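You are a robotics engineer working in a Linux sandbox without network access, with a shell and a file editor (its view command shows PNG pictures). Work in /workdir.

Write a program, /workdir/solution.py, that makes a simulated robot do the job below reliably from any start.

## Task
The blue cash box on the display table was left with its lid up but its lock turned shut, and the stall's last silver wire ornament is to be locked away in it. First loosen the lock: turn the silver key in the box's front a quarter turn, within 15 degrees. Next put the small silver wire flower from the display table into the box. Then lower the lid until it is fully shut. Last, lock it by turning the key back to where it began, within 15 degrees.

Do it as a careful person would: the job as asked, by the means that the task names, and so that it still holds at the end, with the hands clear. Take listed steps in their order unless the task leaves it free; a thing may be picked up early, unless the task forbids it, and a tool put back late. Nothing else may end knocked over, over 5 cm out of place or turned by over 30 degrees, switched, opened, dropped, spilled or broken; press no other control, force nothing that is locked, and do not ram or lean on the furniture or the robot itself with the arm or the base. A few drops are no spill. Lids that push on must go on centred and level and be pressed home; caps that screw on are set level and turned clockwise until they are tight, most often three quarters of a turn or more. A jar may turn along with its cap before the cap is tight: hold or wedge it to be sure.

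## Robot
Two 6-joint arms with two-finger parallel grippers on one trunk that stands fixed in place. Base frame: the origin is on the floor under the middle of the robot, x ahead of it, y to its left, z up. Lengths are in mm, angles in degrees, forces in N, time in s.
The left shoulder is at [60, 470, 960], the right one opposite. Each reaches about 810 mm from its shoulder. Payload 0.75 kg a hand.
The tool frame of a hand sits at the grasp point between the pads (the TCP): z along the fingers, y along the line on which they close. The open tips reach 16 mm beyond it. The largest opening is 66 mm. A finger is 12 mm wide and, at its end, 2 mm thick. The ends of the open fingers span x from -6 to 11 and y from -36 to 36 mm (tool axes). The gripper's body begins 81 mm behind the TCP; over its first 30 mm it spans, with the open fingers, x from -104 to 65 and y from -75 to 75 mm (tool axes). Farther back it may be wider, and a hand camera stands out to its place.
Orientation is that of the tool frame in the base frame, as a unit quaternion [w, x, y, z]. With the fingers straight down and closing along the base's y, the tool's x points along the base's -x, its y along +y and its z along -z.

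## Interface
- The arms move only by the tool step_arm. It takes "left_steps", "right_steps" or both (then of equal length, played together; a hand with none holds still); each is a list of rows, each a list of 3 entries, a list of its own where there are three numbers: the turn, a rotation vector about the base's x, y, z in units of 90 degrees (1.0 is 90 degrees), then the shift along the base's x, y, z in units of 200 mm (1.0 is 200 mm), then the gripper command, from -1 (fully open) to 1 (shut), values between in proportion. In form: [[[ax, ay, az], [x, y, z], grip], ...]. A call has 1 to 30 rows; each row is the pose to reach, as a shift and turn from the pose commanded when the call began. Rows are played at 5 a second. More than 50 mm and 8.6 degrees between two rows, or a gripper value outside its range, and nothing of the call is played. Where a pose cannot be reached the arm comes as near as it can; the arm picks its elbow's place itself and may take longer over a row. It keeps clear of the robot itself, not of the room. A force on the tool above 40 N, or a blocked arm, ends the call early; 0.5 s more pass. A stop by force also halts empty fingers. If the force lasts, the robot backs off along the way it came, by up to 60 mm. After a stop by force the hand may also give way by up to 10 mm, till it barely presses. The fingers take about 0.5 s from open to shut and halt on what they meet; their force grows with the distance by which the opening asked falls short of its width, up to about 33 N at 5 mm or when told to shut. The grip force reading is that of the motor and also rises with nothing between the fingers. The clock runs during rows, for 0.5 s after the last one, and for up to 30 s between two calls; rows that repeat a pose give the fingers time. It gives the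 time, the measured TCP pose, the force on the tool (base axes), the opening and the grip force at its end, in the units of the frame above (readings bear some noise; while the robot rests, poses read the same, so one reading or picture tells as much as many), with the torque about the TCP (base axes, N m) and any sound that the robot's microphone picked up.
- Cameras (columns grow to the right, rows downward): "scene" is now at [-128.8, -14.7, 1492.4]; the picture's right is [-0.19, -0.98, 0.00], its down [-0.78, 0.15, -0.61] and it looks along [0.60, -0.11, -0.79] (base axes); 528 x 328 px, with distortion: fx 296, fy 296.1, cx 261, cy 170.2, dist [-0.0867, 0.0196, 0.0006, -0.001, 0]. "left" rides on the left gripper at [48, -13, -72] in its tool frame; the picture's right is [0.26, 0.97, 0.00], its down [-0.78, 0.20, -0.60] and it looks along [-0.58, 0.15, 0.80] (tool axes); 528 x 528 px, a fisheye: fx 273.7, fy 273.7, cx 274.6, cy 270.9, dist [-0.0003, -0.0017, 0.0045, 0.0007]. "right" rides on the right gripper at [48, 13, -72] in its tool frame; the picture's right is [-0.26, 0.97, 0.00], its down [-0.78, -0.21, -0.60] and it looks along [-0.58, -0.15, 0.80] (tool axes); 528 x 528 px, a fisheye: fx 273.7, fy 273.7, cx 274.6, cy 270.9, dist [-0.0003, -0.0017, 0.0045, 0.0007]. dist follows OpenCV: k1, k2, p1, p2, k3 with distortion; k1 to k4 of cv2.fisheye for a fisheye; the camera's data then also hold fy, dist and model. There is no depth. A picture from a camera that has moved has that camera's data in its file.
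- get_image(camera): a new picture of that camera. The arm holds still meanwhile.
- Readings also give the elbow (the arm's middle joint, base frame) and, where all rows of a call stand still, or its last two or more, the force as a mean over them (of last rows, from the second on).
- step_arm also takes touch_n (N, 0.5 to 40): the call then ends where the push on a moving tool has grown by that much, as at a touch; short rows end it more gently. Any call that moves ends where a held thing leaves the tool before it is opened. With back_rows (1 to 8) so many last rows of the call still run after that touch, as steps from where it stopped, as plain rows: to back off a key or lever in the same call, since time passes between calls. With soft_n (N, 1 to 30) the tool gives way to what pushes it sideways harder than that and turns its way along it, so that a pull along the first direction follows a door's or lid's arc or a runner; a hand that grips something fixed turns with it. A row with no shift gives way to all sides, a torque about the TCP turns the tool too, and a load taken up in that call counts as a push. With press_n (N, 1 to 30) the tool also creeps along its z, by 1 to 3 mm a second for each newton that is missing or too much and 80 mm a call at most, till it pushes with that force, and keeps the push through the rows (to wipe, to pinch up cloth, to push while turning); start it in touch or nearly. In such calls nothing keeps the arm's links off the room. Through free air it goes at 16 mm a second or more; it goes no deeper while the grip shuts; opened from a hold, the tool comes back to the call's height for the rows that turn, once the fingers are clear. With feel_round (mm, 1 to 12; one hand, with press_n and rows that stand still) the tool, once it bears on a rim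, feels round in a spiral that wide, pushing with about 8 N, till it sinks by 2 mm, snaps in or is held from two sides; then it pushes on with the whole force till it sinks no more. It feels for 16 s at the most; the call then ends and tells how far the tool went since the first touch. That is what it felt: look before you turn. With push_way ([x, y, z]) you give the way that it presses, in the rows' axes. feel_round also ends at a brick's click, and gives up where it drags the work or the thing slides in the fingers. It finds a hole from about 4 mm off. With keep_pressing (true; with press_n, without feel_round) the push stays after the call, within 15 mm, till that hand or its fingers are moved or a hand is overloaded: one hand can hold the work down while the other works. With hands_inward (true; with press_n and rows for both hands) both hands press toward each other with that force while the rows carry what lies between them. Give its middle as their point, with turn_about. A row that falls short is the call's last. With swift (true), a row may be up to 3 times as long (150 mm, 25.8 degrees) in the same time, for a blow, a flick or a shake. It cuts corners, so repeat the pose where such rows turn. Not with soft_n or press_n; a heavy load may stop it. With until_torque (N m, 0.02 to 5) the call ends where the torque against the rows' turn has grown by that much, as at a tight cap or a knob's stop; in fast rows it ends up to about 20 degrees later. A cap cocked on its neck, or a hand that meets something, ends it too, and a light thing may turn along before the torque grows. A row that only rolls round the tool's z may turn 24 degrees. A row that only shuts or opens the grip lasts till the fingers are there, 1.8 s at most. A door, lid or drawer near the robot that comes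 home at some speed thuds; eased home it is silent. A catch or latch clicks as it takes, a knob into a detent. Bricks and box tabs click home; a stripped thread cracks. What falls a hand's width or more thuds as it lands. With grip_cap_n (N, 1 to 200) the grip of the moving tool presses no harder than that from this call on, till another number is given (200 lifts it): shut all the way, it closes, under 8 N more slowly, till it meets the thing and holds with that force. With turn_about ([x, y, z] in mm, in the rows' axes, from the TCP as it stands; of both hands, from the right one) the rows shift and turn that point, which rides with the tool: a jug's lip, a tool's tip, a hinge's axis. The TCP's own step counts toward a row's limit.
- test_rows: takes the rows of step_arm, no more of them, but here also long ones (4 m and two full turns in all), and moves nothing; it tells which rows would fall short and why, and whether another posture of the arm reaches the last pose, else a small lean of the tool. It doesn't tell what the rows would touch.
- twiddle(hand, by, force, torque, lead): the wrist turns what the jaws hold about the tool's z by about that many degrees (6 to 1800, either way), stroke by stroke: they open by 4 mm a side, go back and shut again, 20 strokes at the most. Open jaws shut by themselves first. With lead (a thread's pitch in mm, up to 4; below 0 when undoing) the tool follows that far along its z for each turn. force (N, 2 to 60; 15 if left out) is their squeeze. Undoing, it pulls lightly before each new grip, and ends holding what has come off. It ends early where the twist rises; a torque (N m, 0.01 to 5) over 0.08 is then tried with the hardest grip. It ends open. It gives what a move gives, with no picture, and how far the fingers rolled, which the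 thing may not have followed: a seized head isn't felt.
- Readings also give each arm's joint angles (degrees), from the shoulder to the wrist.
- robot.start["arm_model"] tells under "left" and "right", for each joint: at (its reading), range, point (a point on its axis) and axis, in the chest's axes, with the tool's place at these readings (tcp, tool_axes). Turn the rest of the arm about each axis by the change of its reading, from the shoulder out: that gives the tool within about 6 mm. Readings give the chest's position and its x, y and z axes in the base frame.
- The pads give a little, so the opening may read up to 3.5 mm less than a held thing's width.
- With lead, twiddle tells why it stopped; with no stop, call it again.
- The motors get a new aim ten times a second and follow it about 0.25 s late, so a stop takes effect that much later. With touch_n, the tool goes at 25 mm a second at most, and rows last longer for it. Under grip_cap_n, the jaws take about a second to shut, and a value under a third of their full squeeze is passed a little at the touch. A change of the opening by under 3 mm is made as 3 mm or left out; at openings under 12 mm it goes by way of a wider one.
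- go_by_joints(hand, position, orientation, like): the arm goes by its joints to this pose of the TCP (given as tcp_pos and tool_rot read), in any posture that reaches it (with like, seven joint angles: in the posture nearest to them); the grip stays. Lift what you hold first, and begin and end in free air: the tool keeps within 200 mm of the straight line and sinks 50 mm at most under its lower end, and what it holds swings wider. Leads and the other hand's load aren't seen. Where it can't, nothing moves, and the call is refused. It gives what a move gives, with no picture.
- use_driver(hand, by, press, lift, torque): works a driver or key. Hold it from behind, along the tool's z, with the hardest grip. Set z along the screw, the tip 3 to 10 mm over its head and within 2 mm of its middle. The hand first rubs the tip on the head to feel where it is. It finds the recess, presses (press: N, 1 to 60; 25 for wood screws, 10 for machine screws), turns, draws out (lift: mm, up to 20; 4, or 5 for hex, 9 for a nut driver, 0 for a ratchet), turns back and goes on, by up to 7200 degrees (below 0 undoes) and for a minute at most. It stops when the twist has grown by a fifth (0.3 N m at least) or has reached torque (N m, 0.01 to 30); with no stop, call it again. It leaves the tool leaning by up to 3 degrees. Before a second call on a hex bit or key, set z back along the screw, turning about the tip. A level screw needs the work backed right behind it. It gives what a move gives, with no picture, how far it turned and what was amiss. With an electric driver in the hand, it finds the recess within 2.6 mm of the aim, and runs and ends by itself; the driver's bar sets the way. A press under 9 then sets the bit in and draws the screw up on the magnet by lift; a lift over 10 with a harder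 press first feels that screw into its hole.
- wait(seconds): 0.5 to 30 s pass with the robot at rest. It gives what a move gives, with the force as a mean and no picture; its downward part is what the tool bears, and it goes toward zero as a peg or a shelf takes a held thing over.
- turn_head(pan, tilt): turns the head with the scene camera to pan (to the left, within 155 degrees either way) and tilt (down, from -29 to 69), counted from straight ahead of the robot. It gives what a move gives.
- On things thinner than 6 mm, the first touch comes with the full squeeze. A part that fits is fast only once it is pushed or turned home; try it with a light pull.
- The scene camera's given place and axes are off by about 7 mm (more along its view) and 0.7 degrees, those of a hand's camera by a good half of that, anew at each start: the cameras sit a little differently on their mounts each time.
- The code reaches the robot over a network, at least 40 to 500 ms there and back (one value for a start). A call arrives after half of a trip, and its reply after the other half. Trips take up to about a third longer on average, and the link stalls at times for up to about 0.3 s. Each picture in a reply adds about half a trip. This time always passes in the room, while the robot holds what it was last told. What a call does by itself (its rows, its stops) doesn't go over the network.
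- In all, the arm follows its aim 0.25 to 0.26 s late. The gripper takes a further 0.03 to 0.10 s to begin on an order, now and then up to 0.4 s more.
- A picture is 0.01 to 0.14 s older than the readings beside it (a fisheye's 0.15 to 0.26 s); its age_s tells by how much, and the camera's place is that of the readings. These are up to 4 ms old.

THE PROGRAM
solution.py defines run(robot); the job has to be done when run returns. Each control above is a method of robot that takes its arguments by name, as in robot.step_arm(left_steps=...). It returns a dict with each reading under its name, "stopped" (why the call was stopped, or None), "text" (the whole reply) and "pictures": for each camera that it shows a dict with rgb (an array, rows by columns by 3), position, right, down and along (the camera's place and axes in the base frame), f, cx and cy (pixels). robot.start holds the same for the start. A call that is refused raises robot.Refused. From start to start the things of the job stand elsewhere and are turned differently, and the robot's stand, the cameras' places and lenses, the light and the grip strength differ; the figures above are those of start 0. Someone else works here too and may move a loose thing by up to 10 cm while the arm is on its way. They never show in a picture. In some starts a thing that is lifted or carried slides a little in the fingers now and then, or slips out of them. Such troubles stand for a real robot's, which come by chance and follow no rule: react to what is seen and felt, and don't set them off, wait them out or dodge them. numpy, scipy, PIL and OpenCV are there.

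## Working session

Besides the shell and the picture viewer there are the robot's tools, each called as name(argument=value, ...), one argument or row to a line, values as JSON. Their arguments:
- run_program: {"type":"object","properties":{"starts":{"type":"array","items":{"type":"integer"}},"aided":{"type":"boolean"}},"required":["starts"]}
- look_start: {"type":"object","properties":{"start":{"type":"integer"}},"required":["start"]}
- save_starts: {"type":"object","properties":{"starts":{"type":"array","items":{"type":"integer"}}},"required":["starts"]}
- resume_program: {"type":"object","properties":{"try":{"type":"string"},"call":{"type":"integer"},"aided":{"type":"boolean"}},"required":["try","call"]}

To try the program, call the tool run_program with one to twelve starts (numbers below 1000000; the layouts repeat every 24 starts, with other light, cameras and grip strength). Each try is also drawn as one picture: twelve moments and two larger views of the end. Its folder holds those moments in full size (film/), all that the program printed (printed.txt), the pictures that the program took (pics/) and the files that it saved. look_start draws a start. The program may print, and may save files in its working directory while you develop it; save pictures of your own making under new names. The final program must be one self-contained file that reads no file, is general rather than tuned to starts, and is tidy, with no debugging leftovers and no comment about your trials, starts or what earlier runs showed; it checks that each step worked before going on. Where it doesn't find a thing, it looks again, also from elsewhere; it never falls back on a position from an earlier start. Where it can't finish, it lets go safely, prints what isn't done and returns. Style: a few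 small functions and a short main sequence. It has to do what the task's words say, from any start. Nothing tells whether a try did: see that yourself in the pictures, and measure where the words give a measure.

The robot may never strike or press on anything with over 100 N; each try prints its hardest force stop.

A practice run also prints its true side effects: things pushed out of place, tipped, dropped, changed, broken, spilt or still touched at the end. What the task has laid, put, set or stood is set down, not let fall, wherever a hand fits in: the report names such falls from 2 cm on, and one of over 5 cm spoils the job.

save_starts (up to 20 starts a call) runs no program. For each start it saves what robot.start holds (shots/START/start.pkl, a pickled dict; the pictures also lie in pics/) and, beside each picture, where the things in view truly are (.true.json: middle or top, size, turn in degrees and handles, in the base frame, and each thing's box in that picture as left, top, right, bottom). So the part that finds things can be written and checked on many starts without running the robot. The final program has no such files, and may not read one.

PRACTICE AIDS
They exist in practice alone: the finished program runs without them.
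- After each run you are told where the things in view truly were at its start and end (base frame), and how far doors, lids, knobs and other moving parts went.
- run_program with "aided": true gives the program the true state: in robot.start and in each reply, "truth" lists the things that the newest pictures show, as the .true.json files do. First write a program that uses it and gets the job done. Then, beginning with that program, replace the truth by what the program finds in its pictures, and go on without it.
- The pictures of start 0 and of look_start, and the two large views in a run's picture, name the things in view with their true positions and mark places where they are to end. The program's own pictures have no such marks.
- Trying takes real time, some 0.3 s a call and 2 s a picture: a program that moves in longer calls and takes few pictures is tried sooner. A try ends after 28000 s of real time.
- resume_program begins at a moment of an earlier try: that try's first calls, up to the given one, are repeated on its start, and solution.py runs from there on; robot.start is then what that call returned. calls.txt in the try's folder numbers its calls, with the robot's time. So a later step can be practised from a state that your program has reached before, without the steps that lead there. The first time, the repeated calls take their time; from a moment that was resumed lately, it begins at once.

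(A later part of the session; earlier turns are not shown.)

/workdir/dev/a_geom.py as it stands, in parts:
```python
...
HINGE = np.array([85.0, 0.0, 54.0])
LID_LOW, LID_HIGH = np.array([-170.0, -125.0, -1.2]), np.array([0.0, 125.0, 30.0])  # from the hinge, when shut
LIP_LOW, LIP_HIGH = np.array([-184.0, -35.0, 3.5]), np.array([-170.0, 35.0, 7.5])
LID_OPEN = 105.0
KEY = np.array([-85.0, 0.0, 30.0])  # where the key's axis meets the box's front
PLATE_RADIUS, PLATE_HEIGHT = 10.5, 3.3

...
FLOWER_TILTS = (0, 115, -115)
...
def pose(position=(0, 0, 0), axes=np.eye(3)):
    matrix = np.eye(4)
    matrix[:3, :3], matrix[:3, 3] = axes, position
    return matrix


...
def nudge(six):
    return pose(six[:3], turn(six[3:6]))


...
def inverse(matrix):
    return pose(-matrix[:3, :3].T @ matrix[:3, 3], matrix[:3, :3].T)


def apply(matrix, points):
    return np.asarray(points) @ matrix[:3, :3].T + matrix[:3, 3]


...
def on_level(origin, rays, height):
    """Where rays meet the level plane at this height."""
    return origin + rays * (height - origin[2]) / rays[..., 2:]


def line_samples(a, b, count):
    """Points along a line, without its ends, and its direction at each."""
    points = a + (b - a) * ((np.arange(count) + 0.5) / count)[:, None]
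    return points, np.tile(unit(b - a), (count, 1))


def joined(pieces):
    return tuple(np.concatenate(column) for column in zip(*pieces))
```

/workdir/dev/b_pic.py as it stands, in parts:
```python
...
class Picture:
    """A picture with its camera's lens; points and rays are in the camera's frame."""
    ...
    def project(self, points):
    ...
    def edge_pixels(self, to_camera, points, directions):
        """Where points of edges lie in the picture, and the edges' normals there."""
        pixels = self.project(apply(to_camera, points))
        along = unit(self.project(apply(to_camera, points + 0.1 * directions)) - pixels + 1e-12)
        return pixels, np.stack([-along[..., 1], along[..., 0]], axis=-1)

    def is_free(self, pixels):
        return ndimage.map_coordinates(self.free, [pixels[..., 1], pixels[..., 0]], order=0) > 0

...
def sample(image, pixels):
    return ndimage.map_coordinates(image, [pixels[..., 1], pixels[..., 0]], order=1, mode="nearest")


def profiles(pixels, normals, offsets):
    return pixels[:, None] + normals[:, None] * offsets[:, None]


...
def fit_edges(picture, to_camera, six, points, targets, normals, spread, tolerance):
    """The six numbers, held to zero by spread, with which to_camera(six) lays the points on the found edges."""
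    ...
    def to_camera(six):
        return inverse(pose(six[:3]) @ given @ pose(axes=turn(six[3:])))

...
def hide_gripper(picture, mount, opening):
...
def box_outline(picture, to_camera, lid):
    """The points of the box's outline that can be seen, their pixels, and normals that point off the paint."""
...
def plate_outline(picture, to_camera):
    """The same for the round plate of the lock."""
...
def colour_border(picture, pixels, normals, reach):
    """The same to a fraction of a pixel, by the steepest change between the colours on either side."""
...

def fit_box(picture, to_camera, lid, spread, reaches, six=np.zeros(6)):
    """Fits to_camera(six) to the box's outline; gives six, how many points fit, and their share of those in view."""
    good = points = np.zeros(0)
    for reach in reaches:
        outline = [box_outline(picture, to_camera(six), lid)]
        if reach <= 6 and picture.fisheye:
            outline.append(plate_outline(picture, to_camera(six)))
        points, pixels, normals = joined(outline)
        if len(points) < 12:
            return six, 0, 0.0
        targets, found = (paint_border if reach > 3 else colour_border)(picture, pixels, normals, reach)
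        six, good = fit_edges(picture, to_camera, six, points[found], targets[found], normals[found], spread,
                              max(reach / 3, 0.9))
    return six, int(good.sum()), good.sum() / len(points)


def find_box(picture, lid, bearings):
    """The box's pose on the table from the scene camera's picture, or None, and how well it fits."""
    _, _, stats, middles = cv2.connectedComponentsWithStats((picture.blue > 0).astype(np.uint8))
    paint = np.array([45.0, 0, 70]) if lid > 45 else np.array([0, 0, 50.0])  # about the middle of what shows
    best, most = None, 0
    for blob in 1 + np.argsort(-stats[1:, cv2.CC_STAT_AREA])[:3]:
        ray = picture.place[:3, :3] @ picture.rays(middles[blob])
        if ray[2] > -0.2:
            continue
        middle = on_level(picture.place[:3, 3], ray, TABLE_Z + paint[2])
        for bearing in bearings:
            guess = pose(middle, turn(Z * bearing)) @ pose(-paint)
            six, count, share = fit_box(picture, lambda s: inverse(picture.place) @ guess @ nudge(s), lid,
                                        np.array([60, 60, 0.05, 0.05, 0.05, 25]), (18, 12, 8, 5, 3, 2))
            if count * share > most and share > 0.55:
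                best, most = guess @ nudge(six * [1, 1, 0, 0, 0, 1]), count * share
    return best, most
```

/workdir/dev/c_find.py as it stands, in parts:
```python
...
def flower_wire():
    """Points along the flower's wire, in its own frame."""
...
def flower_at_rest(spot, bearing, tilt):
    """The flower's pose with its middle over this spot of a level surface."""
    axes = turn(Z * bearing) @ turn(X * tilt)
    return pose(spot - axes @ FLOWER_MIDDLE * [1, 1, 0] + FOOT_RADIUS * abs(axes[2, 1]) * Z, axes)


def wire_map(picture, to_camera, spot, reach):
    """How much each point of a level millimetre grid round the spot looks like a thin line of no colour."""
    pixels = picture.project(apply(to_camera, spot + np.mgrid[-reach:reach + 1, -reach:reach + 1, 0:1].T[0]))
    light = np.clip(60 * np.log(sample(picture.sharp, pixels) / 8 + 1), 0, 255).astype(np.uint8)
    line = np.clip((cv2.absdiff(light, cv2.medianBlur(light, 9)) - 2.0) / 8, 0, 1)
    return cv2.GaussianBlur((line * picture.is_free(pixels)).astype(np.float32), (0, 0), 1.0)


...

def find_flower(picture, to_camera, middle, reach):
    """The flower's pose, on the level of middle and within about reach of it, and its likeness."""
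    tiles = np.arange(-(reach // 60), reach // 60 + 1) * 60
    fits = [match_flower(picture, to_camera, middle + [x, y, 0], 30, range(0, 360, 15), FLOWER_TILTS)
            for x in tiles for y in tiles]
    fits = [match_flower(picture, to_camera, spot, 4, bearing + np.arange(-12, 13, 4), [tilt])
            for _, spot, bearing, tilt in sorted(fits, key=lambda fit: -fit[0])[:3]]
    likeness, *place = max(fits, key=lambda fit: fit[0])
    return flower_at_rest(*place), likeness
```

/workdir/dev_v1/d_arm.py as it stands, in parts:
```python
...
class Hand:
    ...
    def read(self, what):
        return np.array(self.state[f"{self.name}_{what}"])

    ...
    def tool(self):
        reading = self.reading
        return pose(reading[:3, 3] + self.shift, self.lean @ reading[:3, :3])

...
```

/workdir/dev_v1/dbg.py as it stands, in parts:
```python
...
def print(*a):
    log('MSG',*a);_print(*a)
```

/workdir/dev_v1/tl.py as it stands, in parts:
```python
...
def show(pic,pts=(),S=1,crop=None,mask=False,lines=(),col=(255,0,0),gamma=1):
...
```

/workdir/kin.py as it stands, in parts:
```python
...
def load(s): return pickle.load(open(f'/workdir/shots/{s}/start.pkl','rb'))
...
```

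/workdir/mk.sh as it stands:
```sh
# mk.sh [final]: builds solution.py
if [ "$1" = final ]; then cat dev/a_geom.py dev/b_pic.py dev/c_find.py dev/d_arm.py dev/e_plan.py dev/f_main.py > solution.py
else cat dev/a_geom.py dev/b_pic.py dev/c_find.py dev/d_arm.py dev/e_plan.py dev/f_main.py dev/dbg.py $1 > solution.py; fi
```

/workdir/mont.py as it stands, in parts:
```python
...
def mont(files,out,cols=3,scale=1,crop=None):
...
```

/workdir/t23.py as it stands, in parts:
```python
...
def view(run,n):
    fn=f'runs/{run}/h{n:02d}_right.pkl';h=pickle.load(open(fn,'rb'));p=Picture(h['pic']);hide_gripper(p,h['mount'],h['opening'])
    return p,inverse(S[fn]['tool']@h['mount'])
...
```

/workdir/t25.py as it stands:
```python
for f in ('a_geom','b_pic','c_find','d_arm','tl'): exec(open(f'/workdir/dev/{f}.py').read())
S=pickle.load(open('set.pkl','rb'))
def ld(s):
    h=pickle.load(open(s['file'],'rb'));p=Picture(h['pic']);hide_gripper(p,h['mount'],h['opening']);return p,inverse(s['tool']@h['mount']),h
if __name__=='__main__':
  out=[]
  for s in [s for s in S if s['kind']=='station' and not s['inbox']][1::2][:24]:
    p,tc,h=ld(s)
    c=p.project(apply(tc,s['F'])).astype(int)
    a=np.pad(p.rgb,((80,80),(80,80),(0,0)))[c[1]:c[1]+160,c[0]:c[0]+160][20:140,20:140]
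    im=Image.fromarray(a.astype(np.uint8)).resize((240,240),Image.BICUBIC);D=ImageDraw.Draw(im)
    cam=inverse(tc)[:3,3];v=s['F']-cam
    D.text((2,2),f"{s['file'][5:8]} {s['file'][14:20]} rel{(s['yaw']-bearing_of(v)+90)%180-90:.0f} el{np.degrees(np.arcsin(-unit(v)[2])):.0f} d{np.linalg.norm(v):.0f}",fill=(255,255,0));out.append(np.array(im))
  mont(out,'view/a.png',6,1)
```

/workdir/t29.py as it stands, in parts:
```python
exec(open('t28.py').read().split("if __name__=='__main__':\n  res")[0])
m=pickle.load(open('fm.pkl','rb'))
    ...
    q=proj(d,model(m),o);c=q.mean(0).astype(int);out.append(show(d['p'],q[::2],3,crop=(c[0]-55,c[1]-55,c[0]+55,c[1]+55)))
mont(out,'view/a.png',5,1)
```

View /workdir/runs/016_start50/film.png

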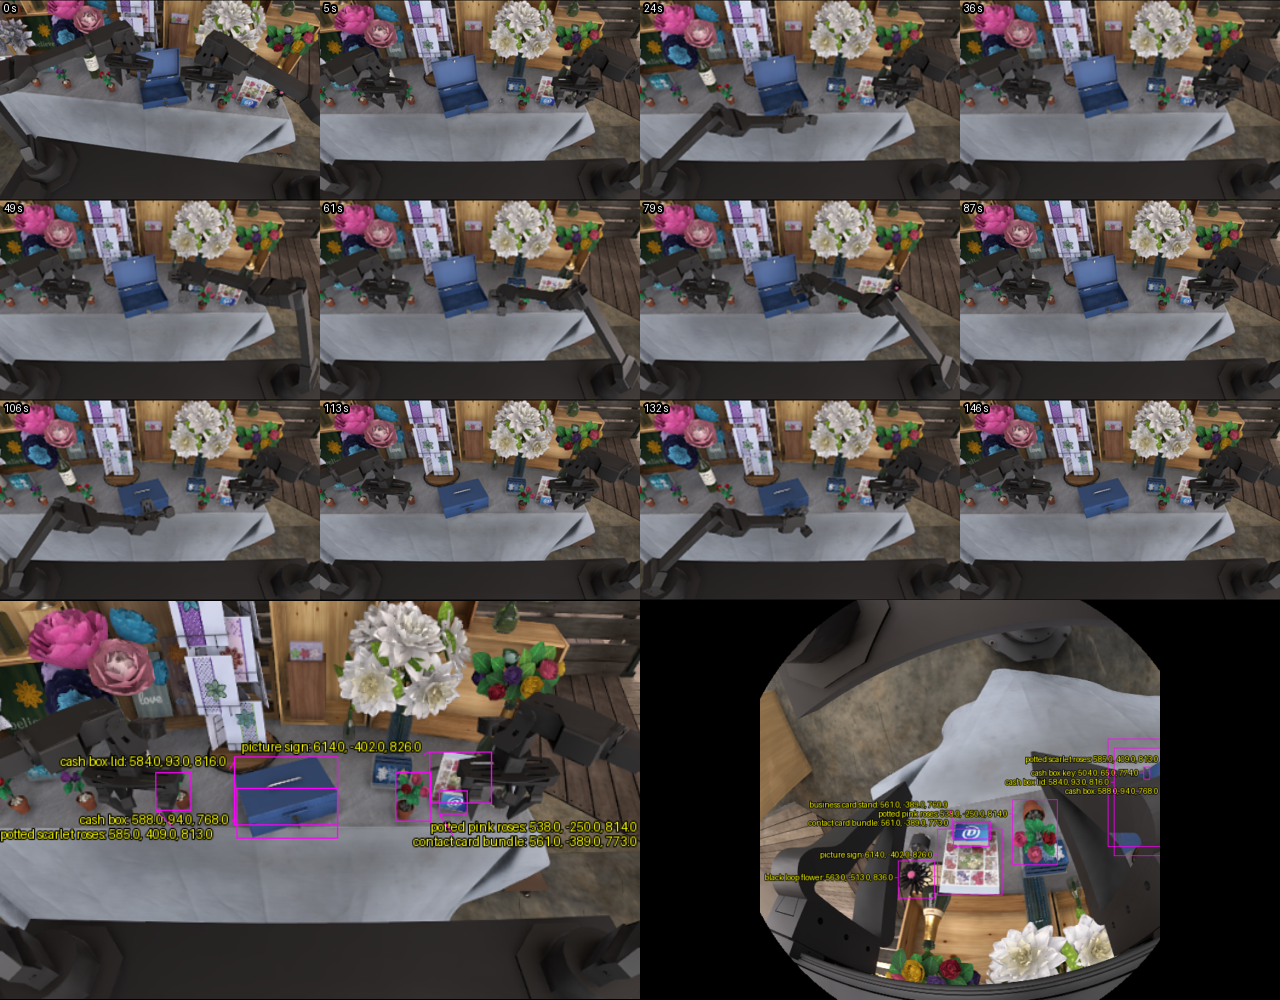

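```bash
cd /workdir; python3 - <<'E'
s=open('dev/c_find.py').read()
a=s.index('def wire_map');b=s.index('def find_flower')
s=s[:a]+'''def level_pixels(picture, to_camera, spot, reach):
    """The pixels of a level millimetre grid round the spot; its columns go along x."""
    return picture.project(apply(to_camera, spot + np.mgrid[-reach:reach + 1, -reach:reach + 1, 0:1].T[0]))


def thin_lines(picture, pixels):
    """How much each pixel of a grid looks like wire, from 0 to 1."""
    light = np.clip(60 * np.log(sample(picture.sharp, pixels) / 8 + 1), 0, 255).astype(np.uint8)
    return np.clip((cv2.absdiff(light, cv2.medianBlur(light, 9)) - 2.0) / 8, 0, 1) * picture.is_free(pixels)


def match_flower(picture, to_camera, spot, reach, bearings, tilts):
    """The likeness, spot, bearing and tilt of the flower that fits the picture best within reach of the spot."""
    half, level, camera, wire = 44, spot + 12 * Z, inverse(to_camera)[:3, 3], flower_wire()
    pixels = level_pixels(picture, to_camera, level, reach + half)
    coloured = (sample(picture.colour, pixels) > 0.3) & picture.is_free(pixels)
    lines = thin_lines(picture, pixels) * ~ndimage.binary_dilation(coloured, iterations=2)
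    lines = cv2.GaussianBlur(lines.astype(np.float32), (0, 0), 1.0)
    doubt = ndimage.uniform_filter(coloured.astype(np.float32), 51)[half:-half, half:-half]
    fits = []
    for tilt in tilts:
        for bearing in bearings:
            shadow = on_level(camera, apply(flower_at_rest(spot, bearing, tilt), wire) - camera, level[2])
            columns, rows = np.clip(np.rint(shadow - level + half).astype(int), 0, 2 * half).T[:2]
            model = np.zeros((2 * half + 1, 2 * half + 1), np.float32)
            model[rows, columns] = 1
            scores = cv2.matchTemplate(lines, cv2.GaussianBlur(model, (0, 0), 1.3), cv2.TM_CCOEFF_NORMED)
            _, likeness, _, place = cv2.minMaxLoc(scores - 0.6 * doubt)
            fits.append((likeness, spot + np.append(np.subtract(place, reach), 0), bearing, tilt))
    return max(fits, key=lambda fit: fit[0])


'''+s[b:]
open('dev/c_find.py','w').write(s)
E
cat > t31.py <<'E'
exec(open('t25.py').read().split("if __name__")[0])
L=[(s,*ld(s)) for s in S if s['kind']=='survey']
T=[];Fa=[]
for s,p,tc,h in L:
    mid=np.array([590,s['tool'][1,3],740]);F=np.array([*s['F'][:2],740])
    fits=[match_flower(p,tc,mid+[x,y,0],30,range(0,360,15),FLOWER_TILTS) for x in(-120,-60,0,60,120) for y in(-120,-60,0,60,120)]
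    fa=max([f for f in fits if np.linalg.norm(f[1]-F)>42],key=lambda f:f[0]);Fa.append(match_flower(p,tc,fa[1],4,fa[2]+np.arange(-12,13,4),[fa[3]])[0])
    if Fa[-1]>0.5: print(s['file'],fa,F)
    if not s['inbox']: T.append(match_flower(p,tc,F,10,s['yaw']+np.arange(-12,13,4),[0])[0])
print(np.array(T),'\n',np.array(Fa))
E
python3 t31.py
```

```text
runs/016_start48/h06_right.pkl (0.5125290155410767, array([ 528.  , -296.04,  740.  ]), 270, 0) [ 519.91 -140.95  740.  ]
runs/016_start48/h12_right.pkl (0.4999542236328125, array([ 530.  , -289.32,  740.  ]), 255, 0) [ 539.77 -147.97  740.  ]
runs/016_start48/h18_right.pkl (0.5155869722366333, array([ 530.  , -289.35,  740.  ]), 255, 0) [653.6   56.69 740.  ]
runs/016_start54/h10_right.pkl (0.5288007855415344, array([ 537.  , -244.74,  740.  ]), 45, -115) [561.03  62.89 740.  ]
runs/016_start54/h16_right.pkl (0.5286353230476379, array([ 537.  , -244.97,  740.  ]), 45, -115) [561.03  62.88 740.  ]
runs/016_start57/h12_right.pkl (0.4760020673274994, array([ 535.  , -214.83,  740.  ]), 225, 115) [564.39  71.87 740.  ]
runs/016_start57/h16_right.pkl (0.47006696462631226, array([ 509.  , -103.39,  740.  ]), 270, 0) [564.38  71.7  740.  ]
runs/016_start57/h17_right.pkl (0.4751758277416229, array([ 533.  , -217.16,  740.  ]), 45, -115) [564.38  71.7  740.  ]
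runs/016_start60/h06_right.pkl (0.5274412631988525, array([ 539.  , -243.59,  740.  ]), 270, 0) [ 532.94 -136.94  740.  ]
runs/016_start60/h12_right.pkl (0.5113210082054138, array([ 538.  , -242.89,  740.  ]), 270, 0) [622.81  31.15 740.  ]
runs/016_start60/h13_right.pkl (0.47183769941329956, array([506.  , -33.91, 740.  ]), 270, 0) [622.81  31.15 740.  ]
[0.79 0.73 0.63 0.6  0.67 0.65 0.81 0.73 0.82 0.82 0.84 0.8  0.83 0.78 0.76 0.8  0.7  0.84 0.82 0.81 0.86 0.79 0.76 0.8  0.85 0.83] 
 [0.44 0.44 0.4  0.43 0.44 0.41 0.39 0.51 0.51 0.51 0.47 0.49 0.48 0.46 0.5  0.43 0.39 0.42 0.44 0.43 0.44 0.44 0.46 0.47 0.5  0.5  0.45 0.43 0.51 0.45 0.48 0.39 0.4  0.42 0.42 0.47 0.5  0.43 0.51
 0.53 0.42 0.37 0.44 0.52 0.51 0.51 0.45 0.5  0.5  0.5  0.44 0.44 0.4 ]
```

```bash
cd /workdir; cat > t34.py <<'E'
for f in ('a_geom','b_pic','c_find','d_arm','tl'): exec(open(f'/workdir/dev/{f}.py').read())
H=[]
for fn in sorted(glob.glob('runs/01[5-9]*/h*.pkl')+glob.glob('runs/0[2-9]*/h*.pkl')):
    h=pickle.load(open(fn,'rb'));rel=apply(inverse(h['box']),h['tool'][:3,3])
    if h['lid']==0 and 20<h['opening']<40: h['fn']=fn;h['rel']=rel;H.append(h)
def pic(h):
    p=Picture(h['pic']);hide_gripper(p,h['mount'],h['opening']);return p
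def overlay(h,p,tc,t=''):
    pts,px,nr=joined([box_outline(p,tc,h['lid']),plate_outline(p,tc)])
    tg,fd=colour_border(p,px,nr,2);good=fd&(np.linalg.norm(tg-px,axis=1)<1)
    im=Image.fromarray(show(p,px[~good],gamma=.8));D=ImageDraw.Draw(im)
    for u,v in px[good]: D.ellipse([u-1,v-1,u+1,v+1],fill=(0,255,0))
    D.text((150,2),h['fn'][5:]+t,fill=(255,255,0))
    return np.array(im)[:440]
if __name__=='__main__':
  out=[];print(len(H))
  for h in H[:3]+H[6:15]:
    p=pic(h);tool=h['tool'];tc=lambda s:inverse(tool@nudge(s)@h['mount'])@h['box']
    six,c,sh=fit_box(p,tc,h['lid'],np.repeat([14.,5.],3),(50,30,18,10,6,3,2));print(h['fn'],h['rel'],six,c,sh)
    out.append(overlay(h,p,tc(six)))
  mont(out,'view/a.png',3,1)
E
python3 t34.py
```

```text
28
runs/015_start17/h23_left.pkl [-178.4     5.59   80.92] [-0.82 -0.39  2.77  0.03 -0.15  0.5 ] 135 0.7336956521739131
runs/015_start17/h24_left.pkl [-145.81   -0.33   55.76] [ 7.53 -4.24 -2.86 -2.97 -0.08  0.16] 109 0.6337209302325582
runs/015_start17/h25_left.pkl [-121.89   -1.68   36.29] [-5.65  5.6   2.43  4.76 -0.03  0.12] 77 0.7623762376237624
runs/016_start52/h31_left.pkl [-171.51   28.53   80.8 ] [ -2.5    3.34 -10.79   0.78   1.15   0.84] 105 0.7835820895522388
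runs/016_start52/h32_left.pkl [-143.33   14.39   52.78] [ 2.72 -0.3   4.99  1.05 -2.25 -0.7 ] 97 0.7238805970149254
runs/016_start52/h33_left.pkl [-121.04    4.88   36.7 ] [11.01 -5.83 -2.33 -2.06 -1.21  0.5 ] 45 0.5769230769230769
runs/016_start52/h35_left.pkl [-171.69   29.31   82.07] [ -1.2    2.92 -14.16   0.62   0.92   1.22] 86 0.6323529411764706
runs/016_start52/h36_left.pkl [-141.73   14.24   52.55] [ 8.42 -6.93  5.2  -1.66 -3.36  0.01] 49 0.5384615384615384
runs/016_start52/h38_left.pkl [-173.32   26.93   80.04] [-3.25  2.15 -9.87  0.7   1.05  1.19] 99 0.7557251908396947
runs/016_start52/h39_left.pkl [-142.77   13.48   54.53] [ 9.32 -4.69  1.11 -0.26 -2.54  0.21] 84 0.6176470588235294
runs/016_start52/h40_left.pkl [-121.75    6.65   36.2 ] [ 0.84 -0.71  2.15 -0.31 -0.34 -0.51] 46 0.5679012345679012
runs/016_start53/h27_left.pkl [-176.9     3.62   81.5 ] [ 0.66 -1.11  0.57 -0.38 -0.66  0.48] 120 0.7547169811320755
```

View /workdir/view/a.png

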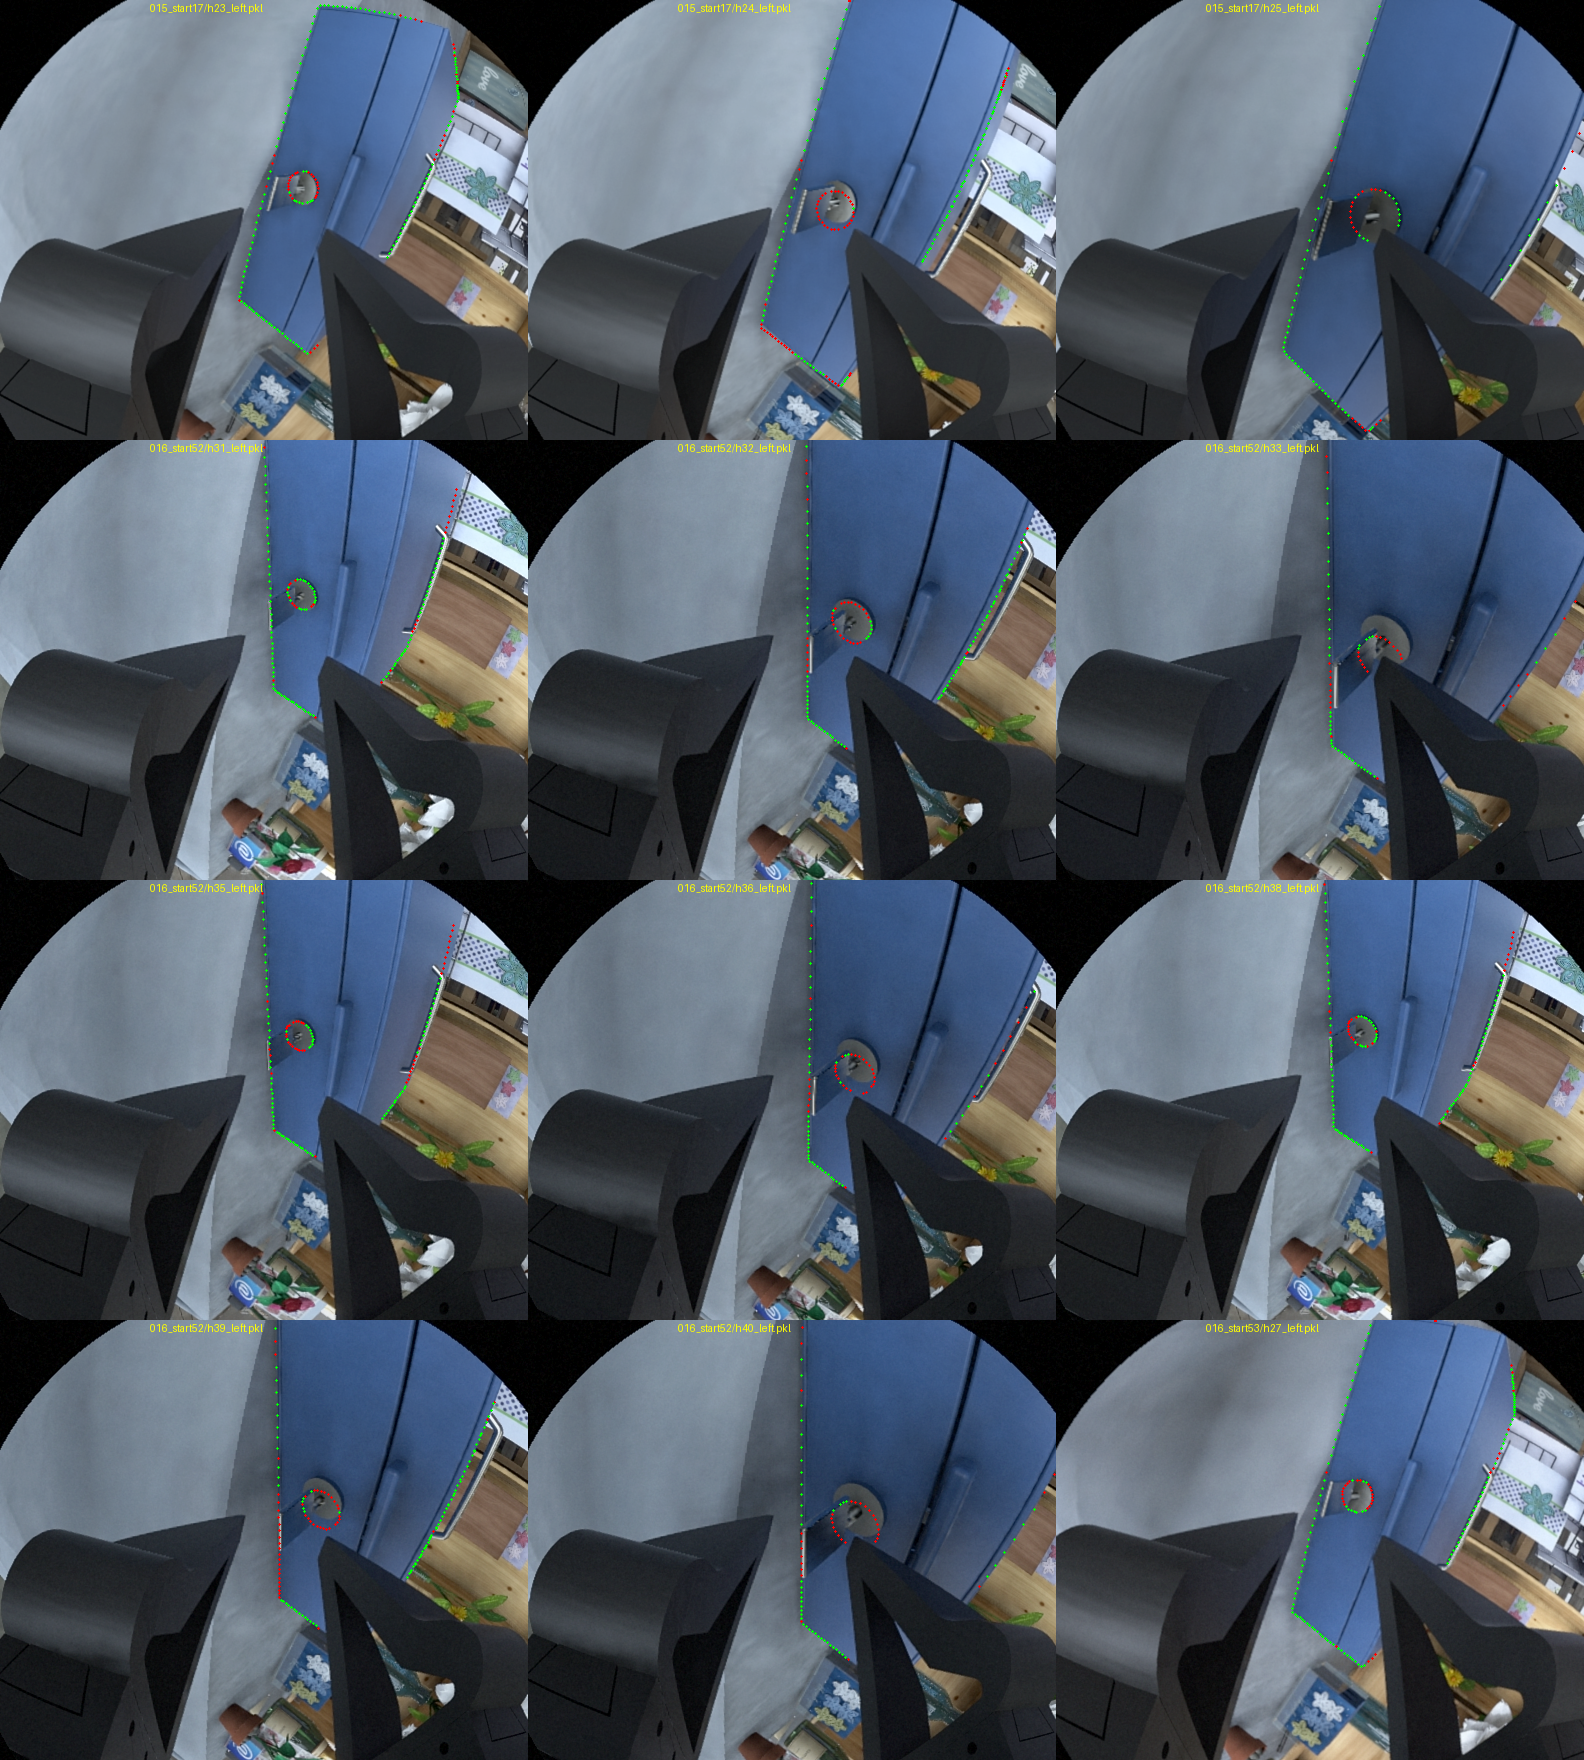

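```bash
cd /workdir; python3 - <<'E'
s=open('dev/b_pic.py').read()
a=s.index('def fit_box');b=s.index('def find_box')
s=s[:a]+'''def lid_seam(picture, to_camera, reach):
    """Points of the dark seam under the shut lid's front, their normals, the darkest pixels and which are clear."""
    points, directions = line_samples(SEAM - 120 * Y, SEAM + 120 * Y, 60)
    pixels, normals = picture.edge_pixels(to_camera, points, directions)
    seen = picture.is_free(pixels) & (np.abs(points[:, 1]) > LIP_HIGH[1] + 10)
    points, pixels, normals = points[seen], pixels[seen], normals[seen]
    offsets = np.arange(-reach, reach + 0.1, 0.25)
    left, middle, right = (sample(picture.bright, profiles(pixels, normals, offsets + way)) for way in (-4, 0, 4))
    darkness = 1 - middle / (np.minimum(left, right) + 1)
    return points, normals, pixels + normals * offsets[darkness.argmax(axis=1), None], darkness.max(axis=1) > 0.12


def box_marks(picture, to_camera, lid, reach):
    """Points on the box, their normals in the picture, the pixels that seem to show them and which were found."""
    points, pixels, normals = box_outline(picture, to_camera, lid)
    border = paint_border if reach > 3 else colour_border
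    marks = [(points, normals, *border(picture, pixels, normals, reach))]
    if picture.fisheye and reach <= 18:
        points, pixels, normals = plate_outline(picture, to_camera)
        marks.append((points, normals, *border(picture, pixels, normals, reach)))
        if lid == 0:
            marks[0] = tuple(column[marks[0][0][:, 2] < HINGE[2] + LID_HIGH[2] - 1] for column in marks[0])
            marks.append(lid_seam(picture, to_camera, reach))
    return joined(marks)


def fit_box(picture, to_camera, lid, spread, reaches):
    """Fits to_camera(six) to the box; gives six, how many points fit, and their share of those in view."""
    six = np.zeros(6)
    for reach in reaches:
        points, normals, targets, found = box_marks(picture, to_camera(six), lid, reach)
        if len(points) < 12:
            return six, 0, 0.0
        six, good = fit_edges(picture, to_camera, six, points[found], targets[found], normals[found], spread,
                              max(reach / 3, 0.9))
    return six, int(good.sum()), good.sum() / len(points)


'''+s[b:]
open('dev/b_pic.py','w').write(s)
s=open('dev/a_geom.py').read()
s=s.replace("LID_OPEN = 105.0\n","LID_OPEN = 105.0\nSEAM = np.array([-85.0, 0.0, 53.5])\n")
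open('dev/a_geom.py','w').write(s)
E
cat > t35.py <<'E'
exec(open('t34.py').read().split("if __name__")[0])
np.set_printoptions(precision=1)
out=[];prev=None
for h in H:
    p=pic(h);first=h['rel'][0]<-160
    if first: tool=h['tool']
    else: tool=pose(h['reading'][:3,3]+prev[0],prev[1]@h['reading'][:3,:3])
    tc=lambda s:inverse(tool@nudge(s)@h['mount'])@h['box']
    six,c,sh=fit_box(p,tc,h['lid'],np.repeat([14.,5.] if first else [6.,2.],3),(50,30,18,10,6,3,2) if first else (18,10,6,3,2))
    t=tool@nudge(six);prev=((t-h['reading'])[:3,3],t[:3,:3]@h['reading'][:3,:3].T)
    pts,nr,tg,fd=box_marks(p,tc(six),0,2);px=p.project(apply(tc(six),pts));good=fd&(np.linalg.norm(tg-px,axis=1)<1)
    pl=np.linalg.norm(pts-KEY,axis=1)<12
    print(h['fn'][5:],h['rel'].round(),six,c,round(sh,2),'plate',good[pl].sum(),pl.sum())
    im=Image.fromarray(show(p,px[~good],gamma=.8));D=ImageDraw.Draw(im)
    for u,v in px[good]: D.ellipse([u-1,v-1,u+1,v+1],fill=(0,255,0))
    out.append(np.array(im)[:400,150:])
mont(out[:3]+out[6:15],'view/a.png',4,1)
E
python3 t35.py
```

```text
015_start17/h23_left.pkl [-178.    6.   81.] [ 0.6  0.2  3.4  0.4 -0.6  0.6] 132 0.84 plate 10 30
015_start17/h24_left.pkl [-146.   -0.   56.] [-0.5  0.4  0.6  0.  -0.   0.2] 104 0.81 plate 10 30
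015_start17/h25_left.pkl [-122.   -2.   36.] [-0.  -0.3  0.5  0.7  0.3  0.2] 91 0.81 plate 16 25
016_start50/h23_left.pkl [-176.    4.   81.] [-1.5 -0.1  1.8  0.4 -0.6  1.1] 127 0.81 plate 11 30
016_start50/h24_left.pkl [-144.   -0.   55.] [-0.8 -0.6  1.  -0.   0.   0.2] 102 0.8 plate 12 30
016_start50/h25_left.pkl [-123.   -1.   37.] [ 0.4  0.5  1.1 -0.   0.5 -0.1] 75 0.68 plate 9 25
016_start52/h31_left.pkl [-172.   29.   81.] [-1.3  3.3  0.1  0.4 -1.   0.6] 80 0.83 plate 19 30
016_start52/h32_left.pkl [-143.   14.   53.] [-2.4  0.3 -0.2  0.9 -0.3 -0.4] 59 0.69 plate 18 30
016_start52/h33_left.pkl [-121.    5.   37.] [ 2.7 -0.7  0.1  1.1 -0.8 -0.4] 56 0.73 plate 17 24
016_start52/h35_left.pkl [-172.   29.   82.] [-1.4  3.8 -1.8  0.5 -1.3  0.8] 78 0.8 plate 20 30
016_start52/h36_left.pkl [-142.   14.   53.] [-2.4 -2.3 -0.   0.5 -0.5 -0.3] 60 0.71 plate 17 30
016_start52/h38_left.pkl [-173.   27.   80.] [-2.2  1.9 -0.9  0.2 -0.7  1.1] 76 0.81 plate 17 30
016_start52/h39_left.pkl [-143.   13.   55.] [-1.5 -0.7 -0.   0.5 -0.5 -0.4] 68 0.78 plate 21 30
016_start52/h40_left.pkl [-122.    7.   36.] [ 2.1  1.   1.2  2.6 -1.3 -1. ] 52 0.68 plate 17 25
016_start53/h27_left.pkl [-177.    4.   81.] [-0.6  0.2  2.4  0.3 -0.7  0.6] 113 0.84 plate 13 30
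016_start53/h28_left.pkl [-147.    0.   54.] [ 0.7  0.8 -1.4  0.8 -0.4  0. ] 94 0.76 plate 9 30
016_start53/h29_left.pkl [-123.    0.   39.] [-0.2 -0.6 -0.4 -0.8  0.2 -0.2] 88 0.79 plate 11 23
016_start55/h23_left.pkl [-178.    3.   82.] [ 0.4 -0.2  1.1  0.1 -0.3  0.5] 118 0.76 plate 10 30
016_start55/h24_left.pkl [-146.    2.   56.] [-0.3  0.3  0.8  0.2 -0.1  0.1] 101 0.81 plate 10 28
016_start55/h26_left.pkl [-176.    5.   81.] [-0.3  0.2  1.   0.  -0.4  0.6] 122 0.78 plate 10 30
016_start55/h27_left.pkl [-147.   -1.   55.] [ 0.1 -0.2  0.8  0.1 -0.  -0. ] 94 0.76 plate 10 30
016_start55/h28_left.pkl [-122.    1.   37.] [-0.8  0.2  0.1  0.3  0.1 -0. ] 80 0.75 plate 6 20
016_start56/h26_left.pkl [-176.    3.   81.] [-1.   1.9  2.1  0.3 -0.4  0.7] 112 0.81 plate 11 30
016_start56/h27_left.pkl [-146.    0.   56.] [-0.2 -1.3 -0.1  0.2  0.1 -0. ] 108 0.88 plate 17 30
016_start56/h28_left.pkl [-123.   -0.   39.] [-0.9 -1.   0.5  0.3  0.2 -0.1] 89 0.79 plate 15 26
016_start58/h26_left.pkl [-176.    3.   80.] [ 0.3  1.3  2.5  0.6 -0.7  0.1] 113 0.84 plate 13 30
016_start58/h27_left.pkl [-147.    2.   56.] [-0.5 -0.4  0.1 -0.2  0.3 -0.1] 97 0.78 plate 9 30
016_start58/h28_left.pkl [-123.   -1.   36.] [-1.6  0.4 -0.3  0.4  0.2 -0. ] 84 0.77 plate 13 23
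```

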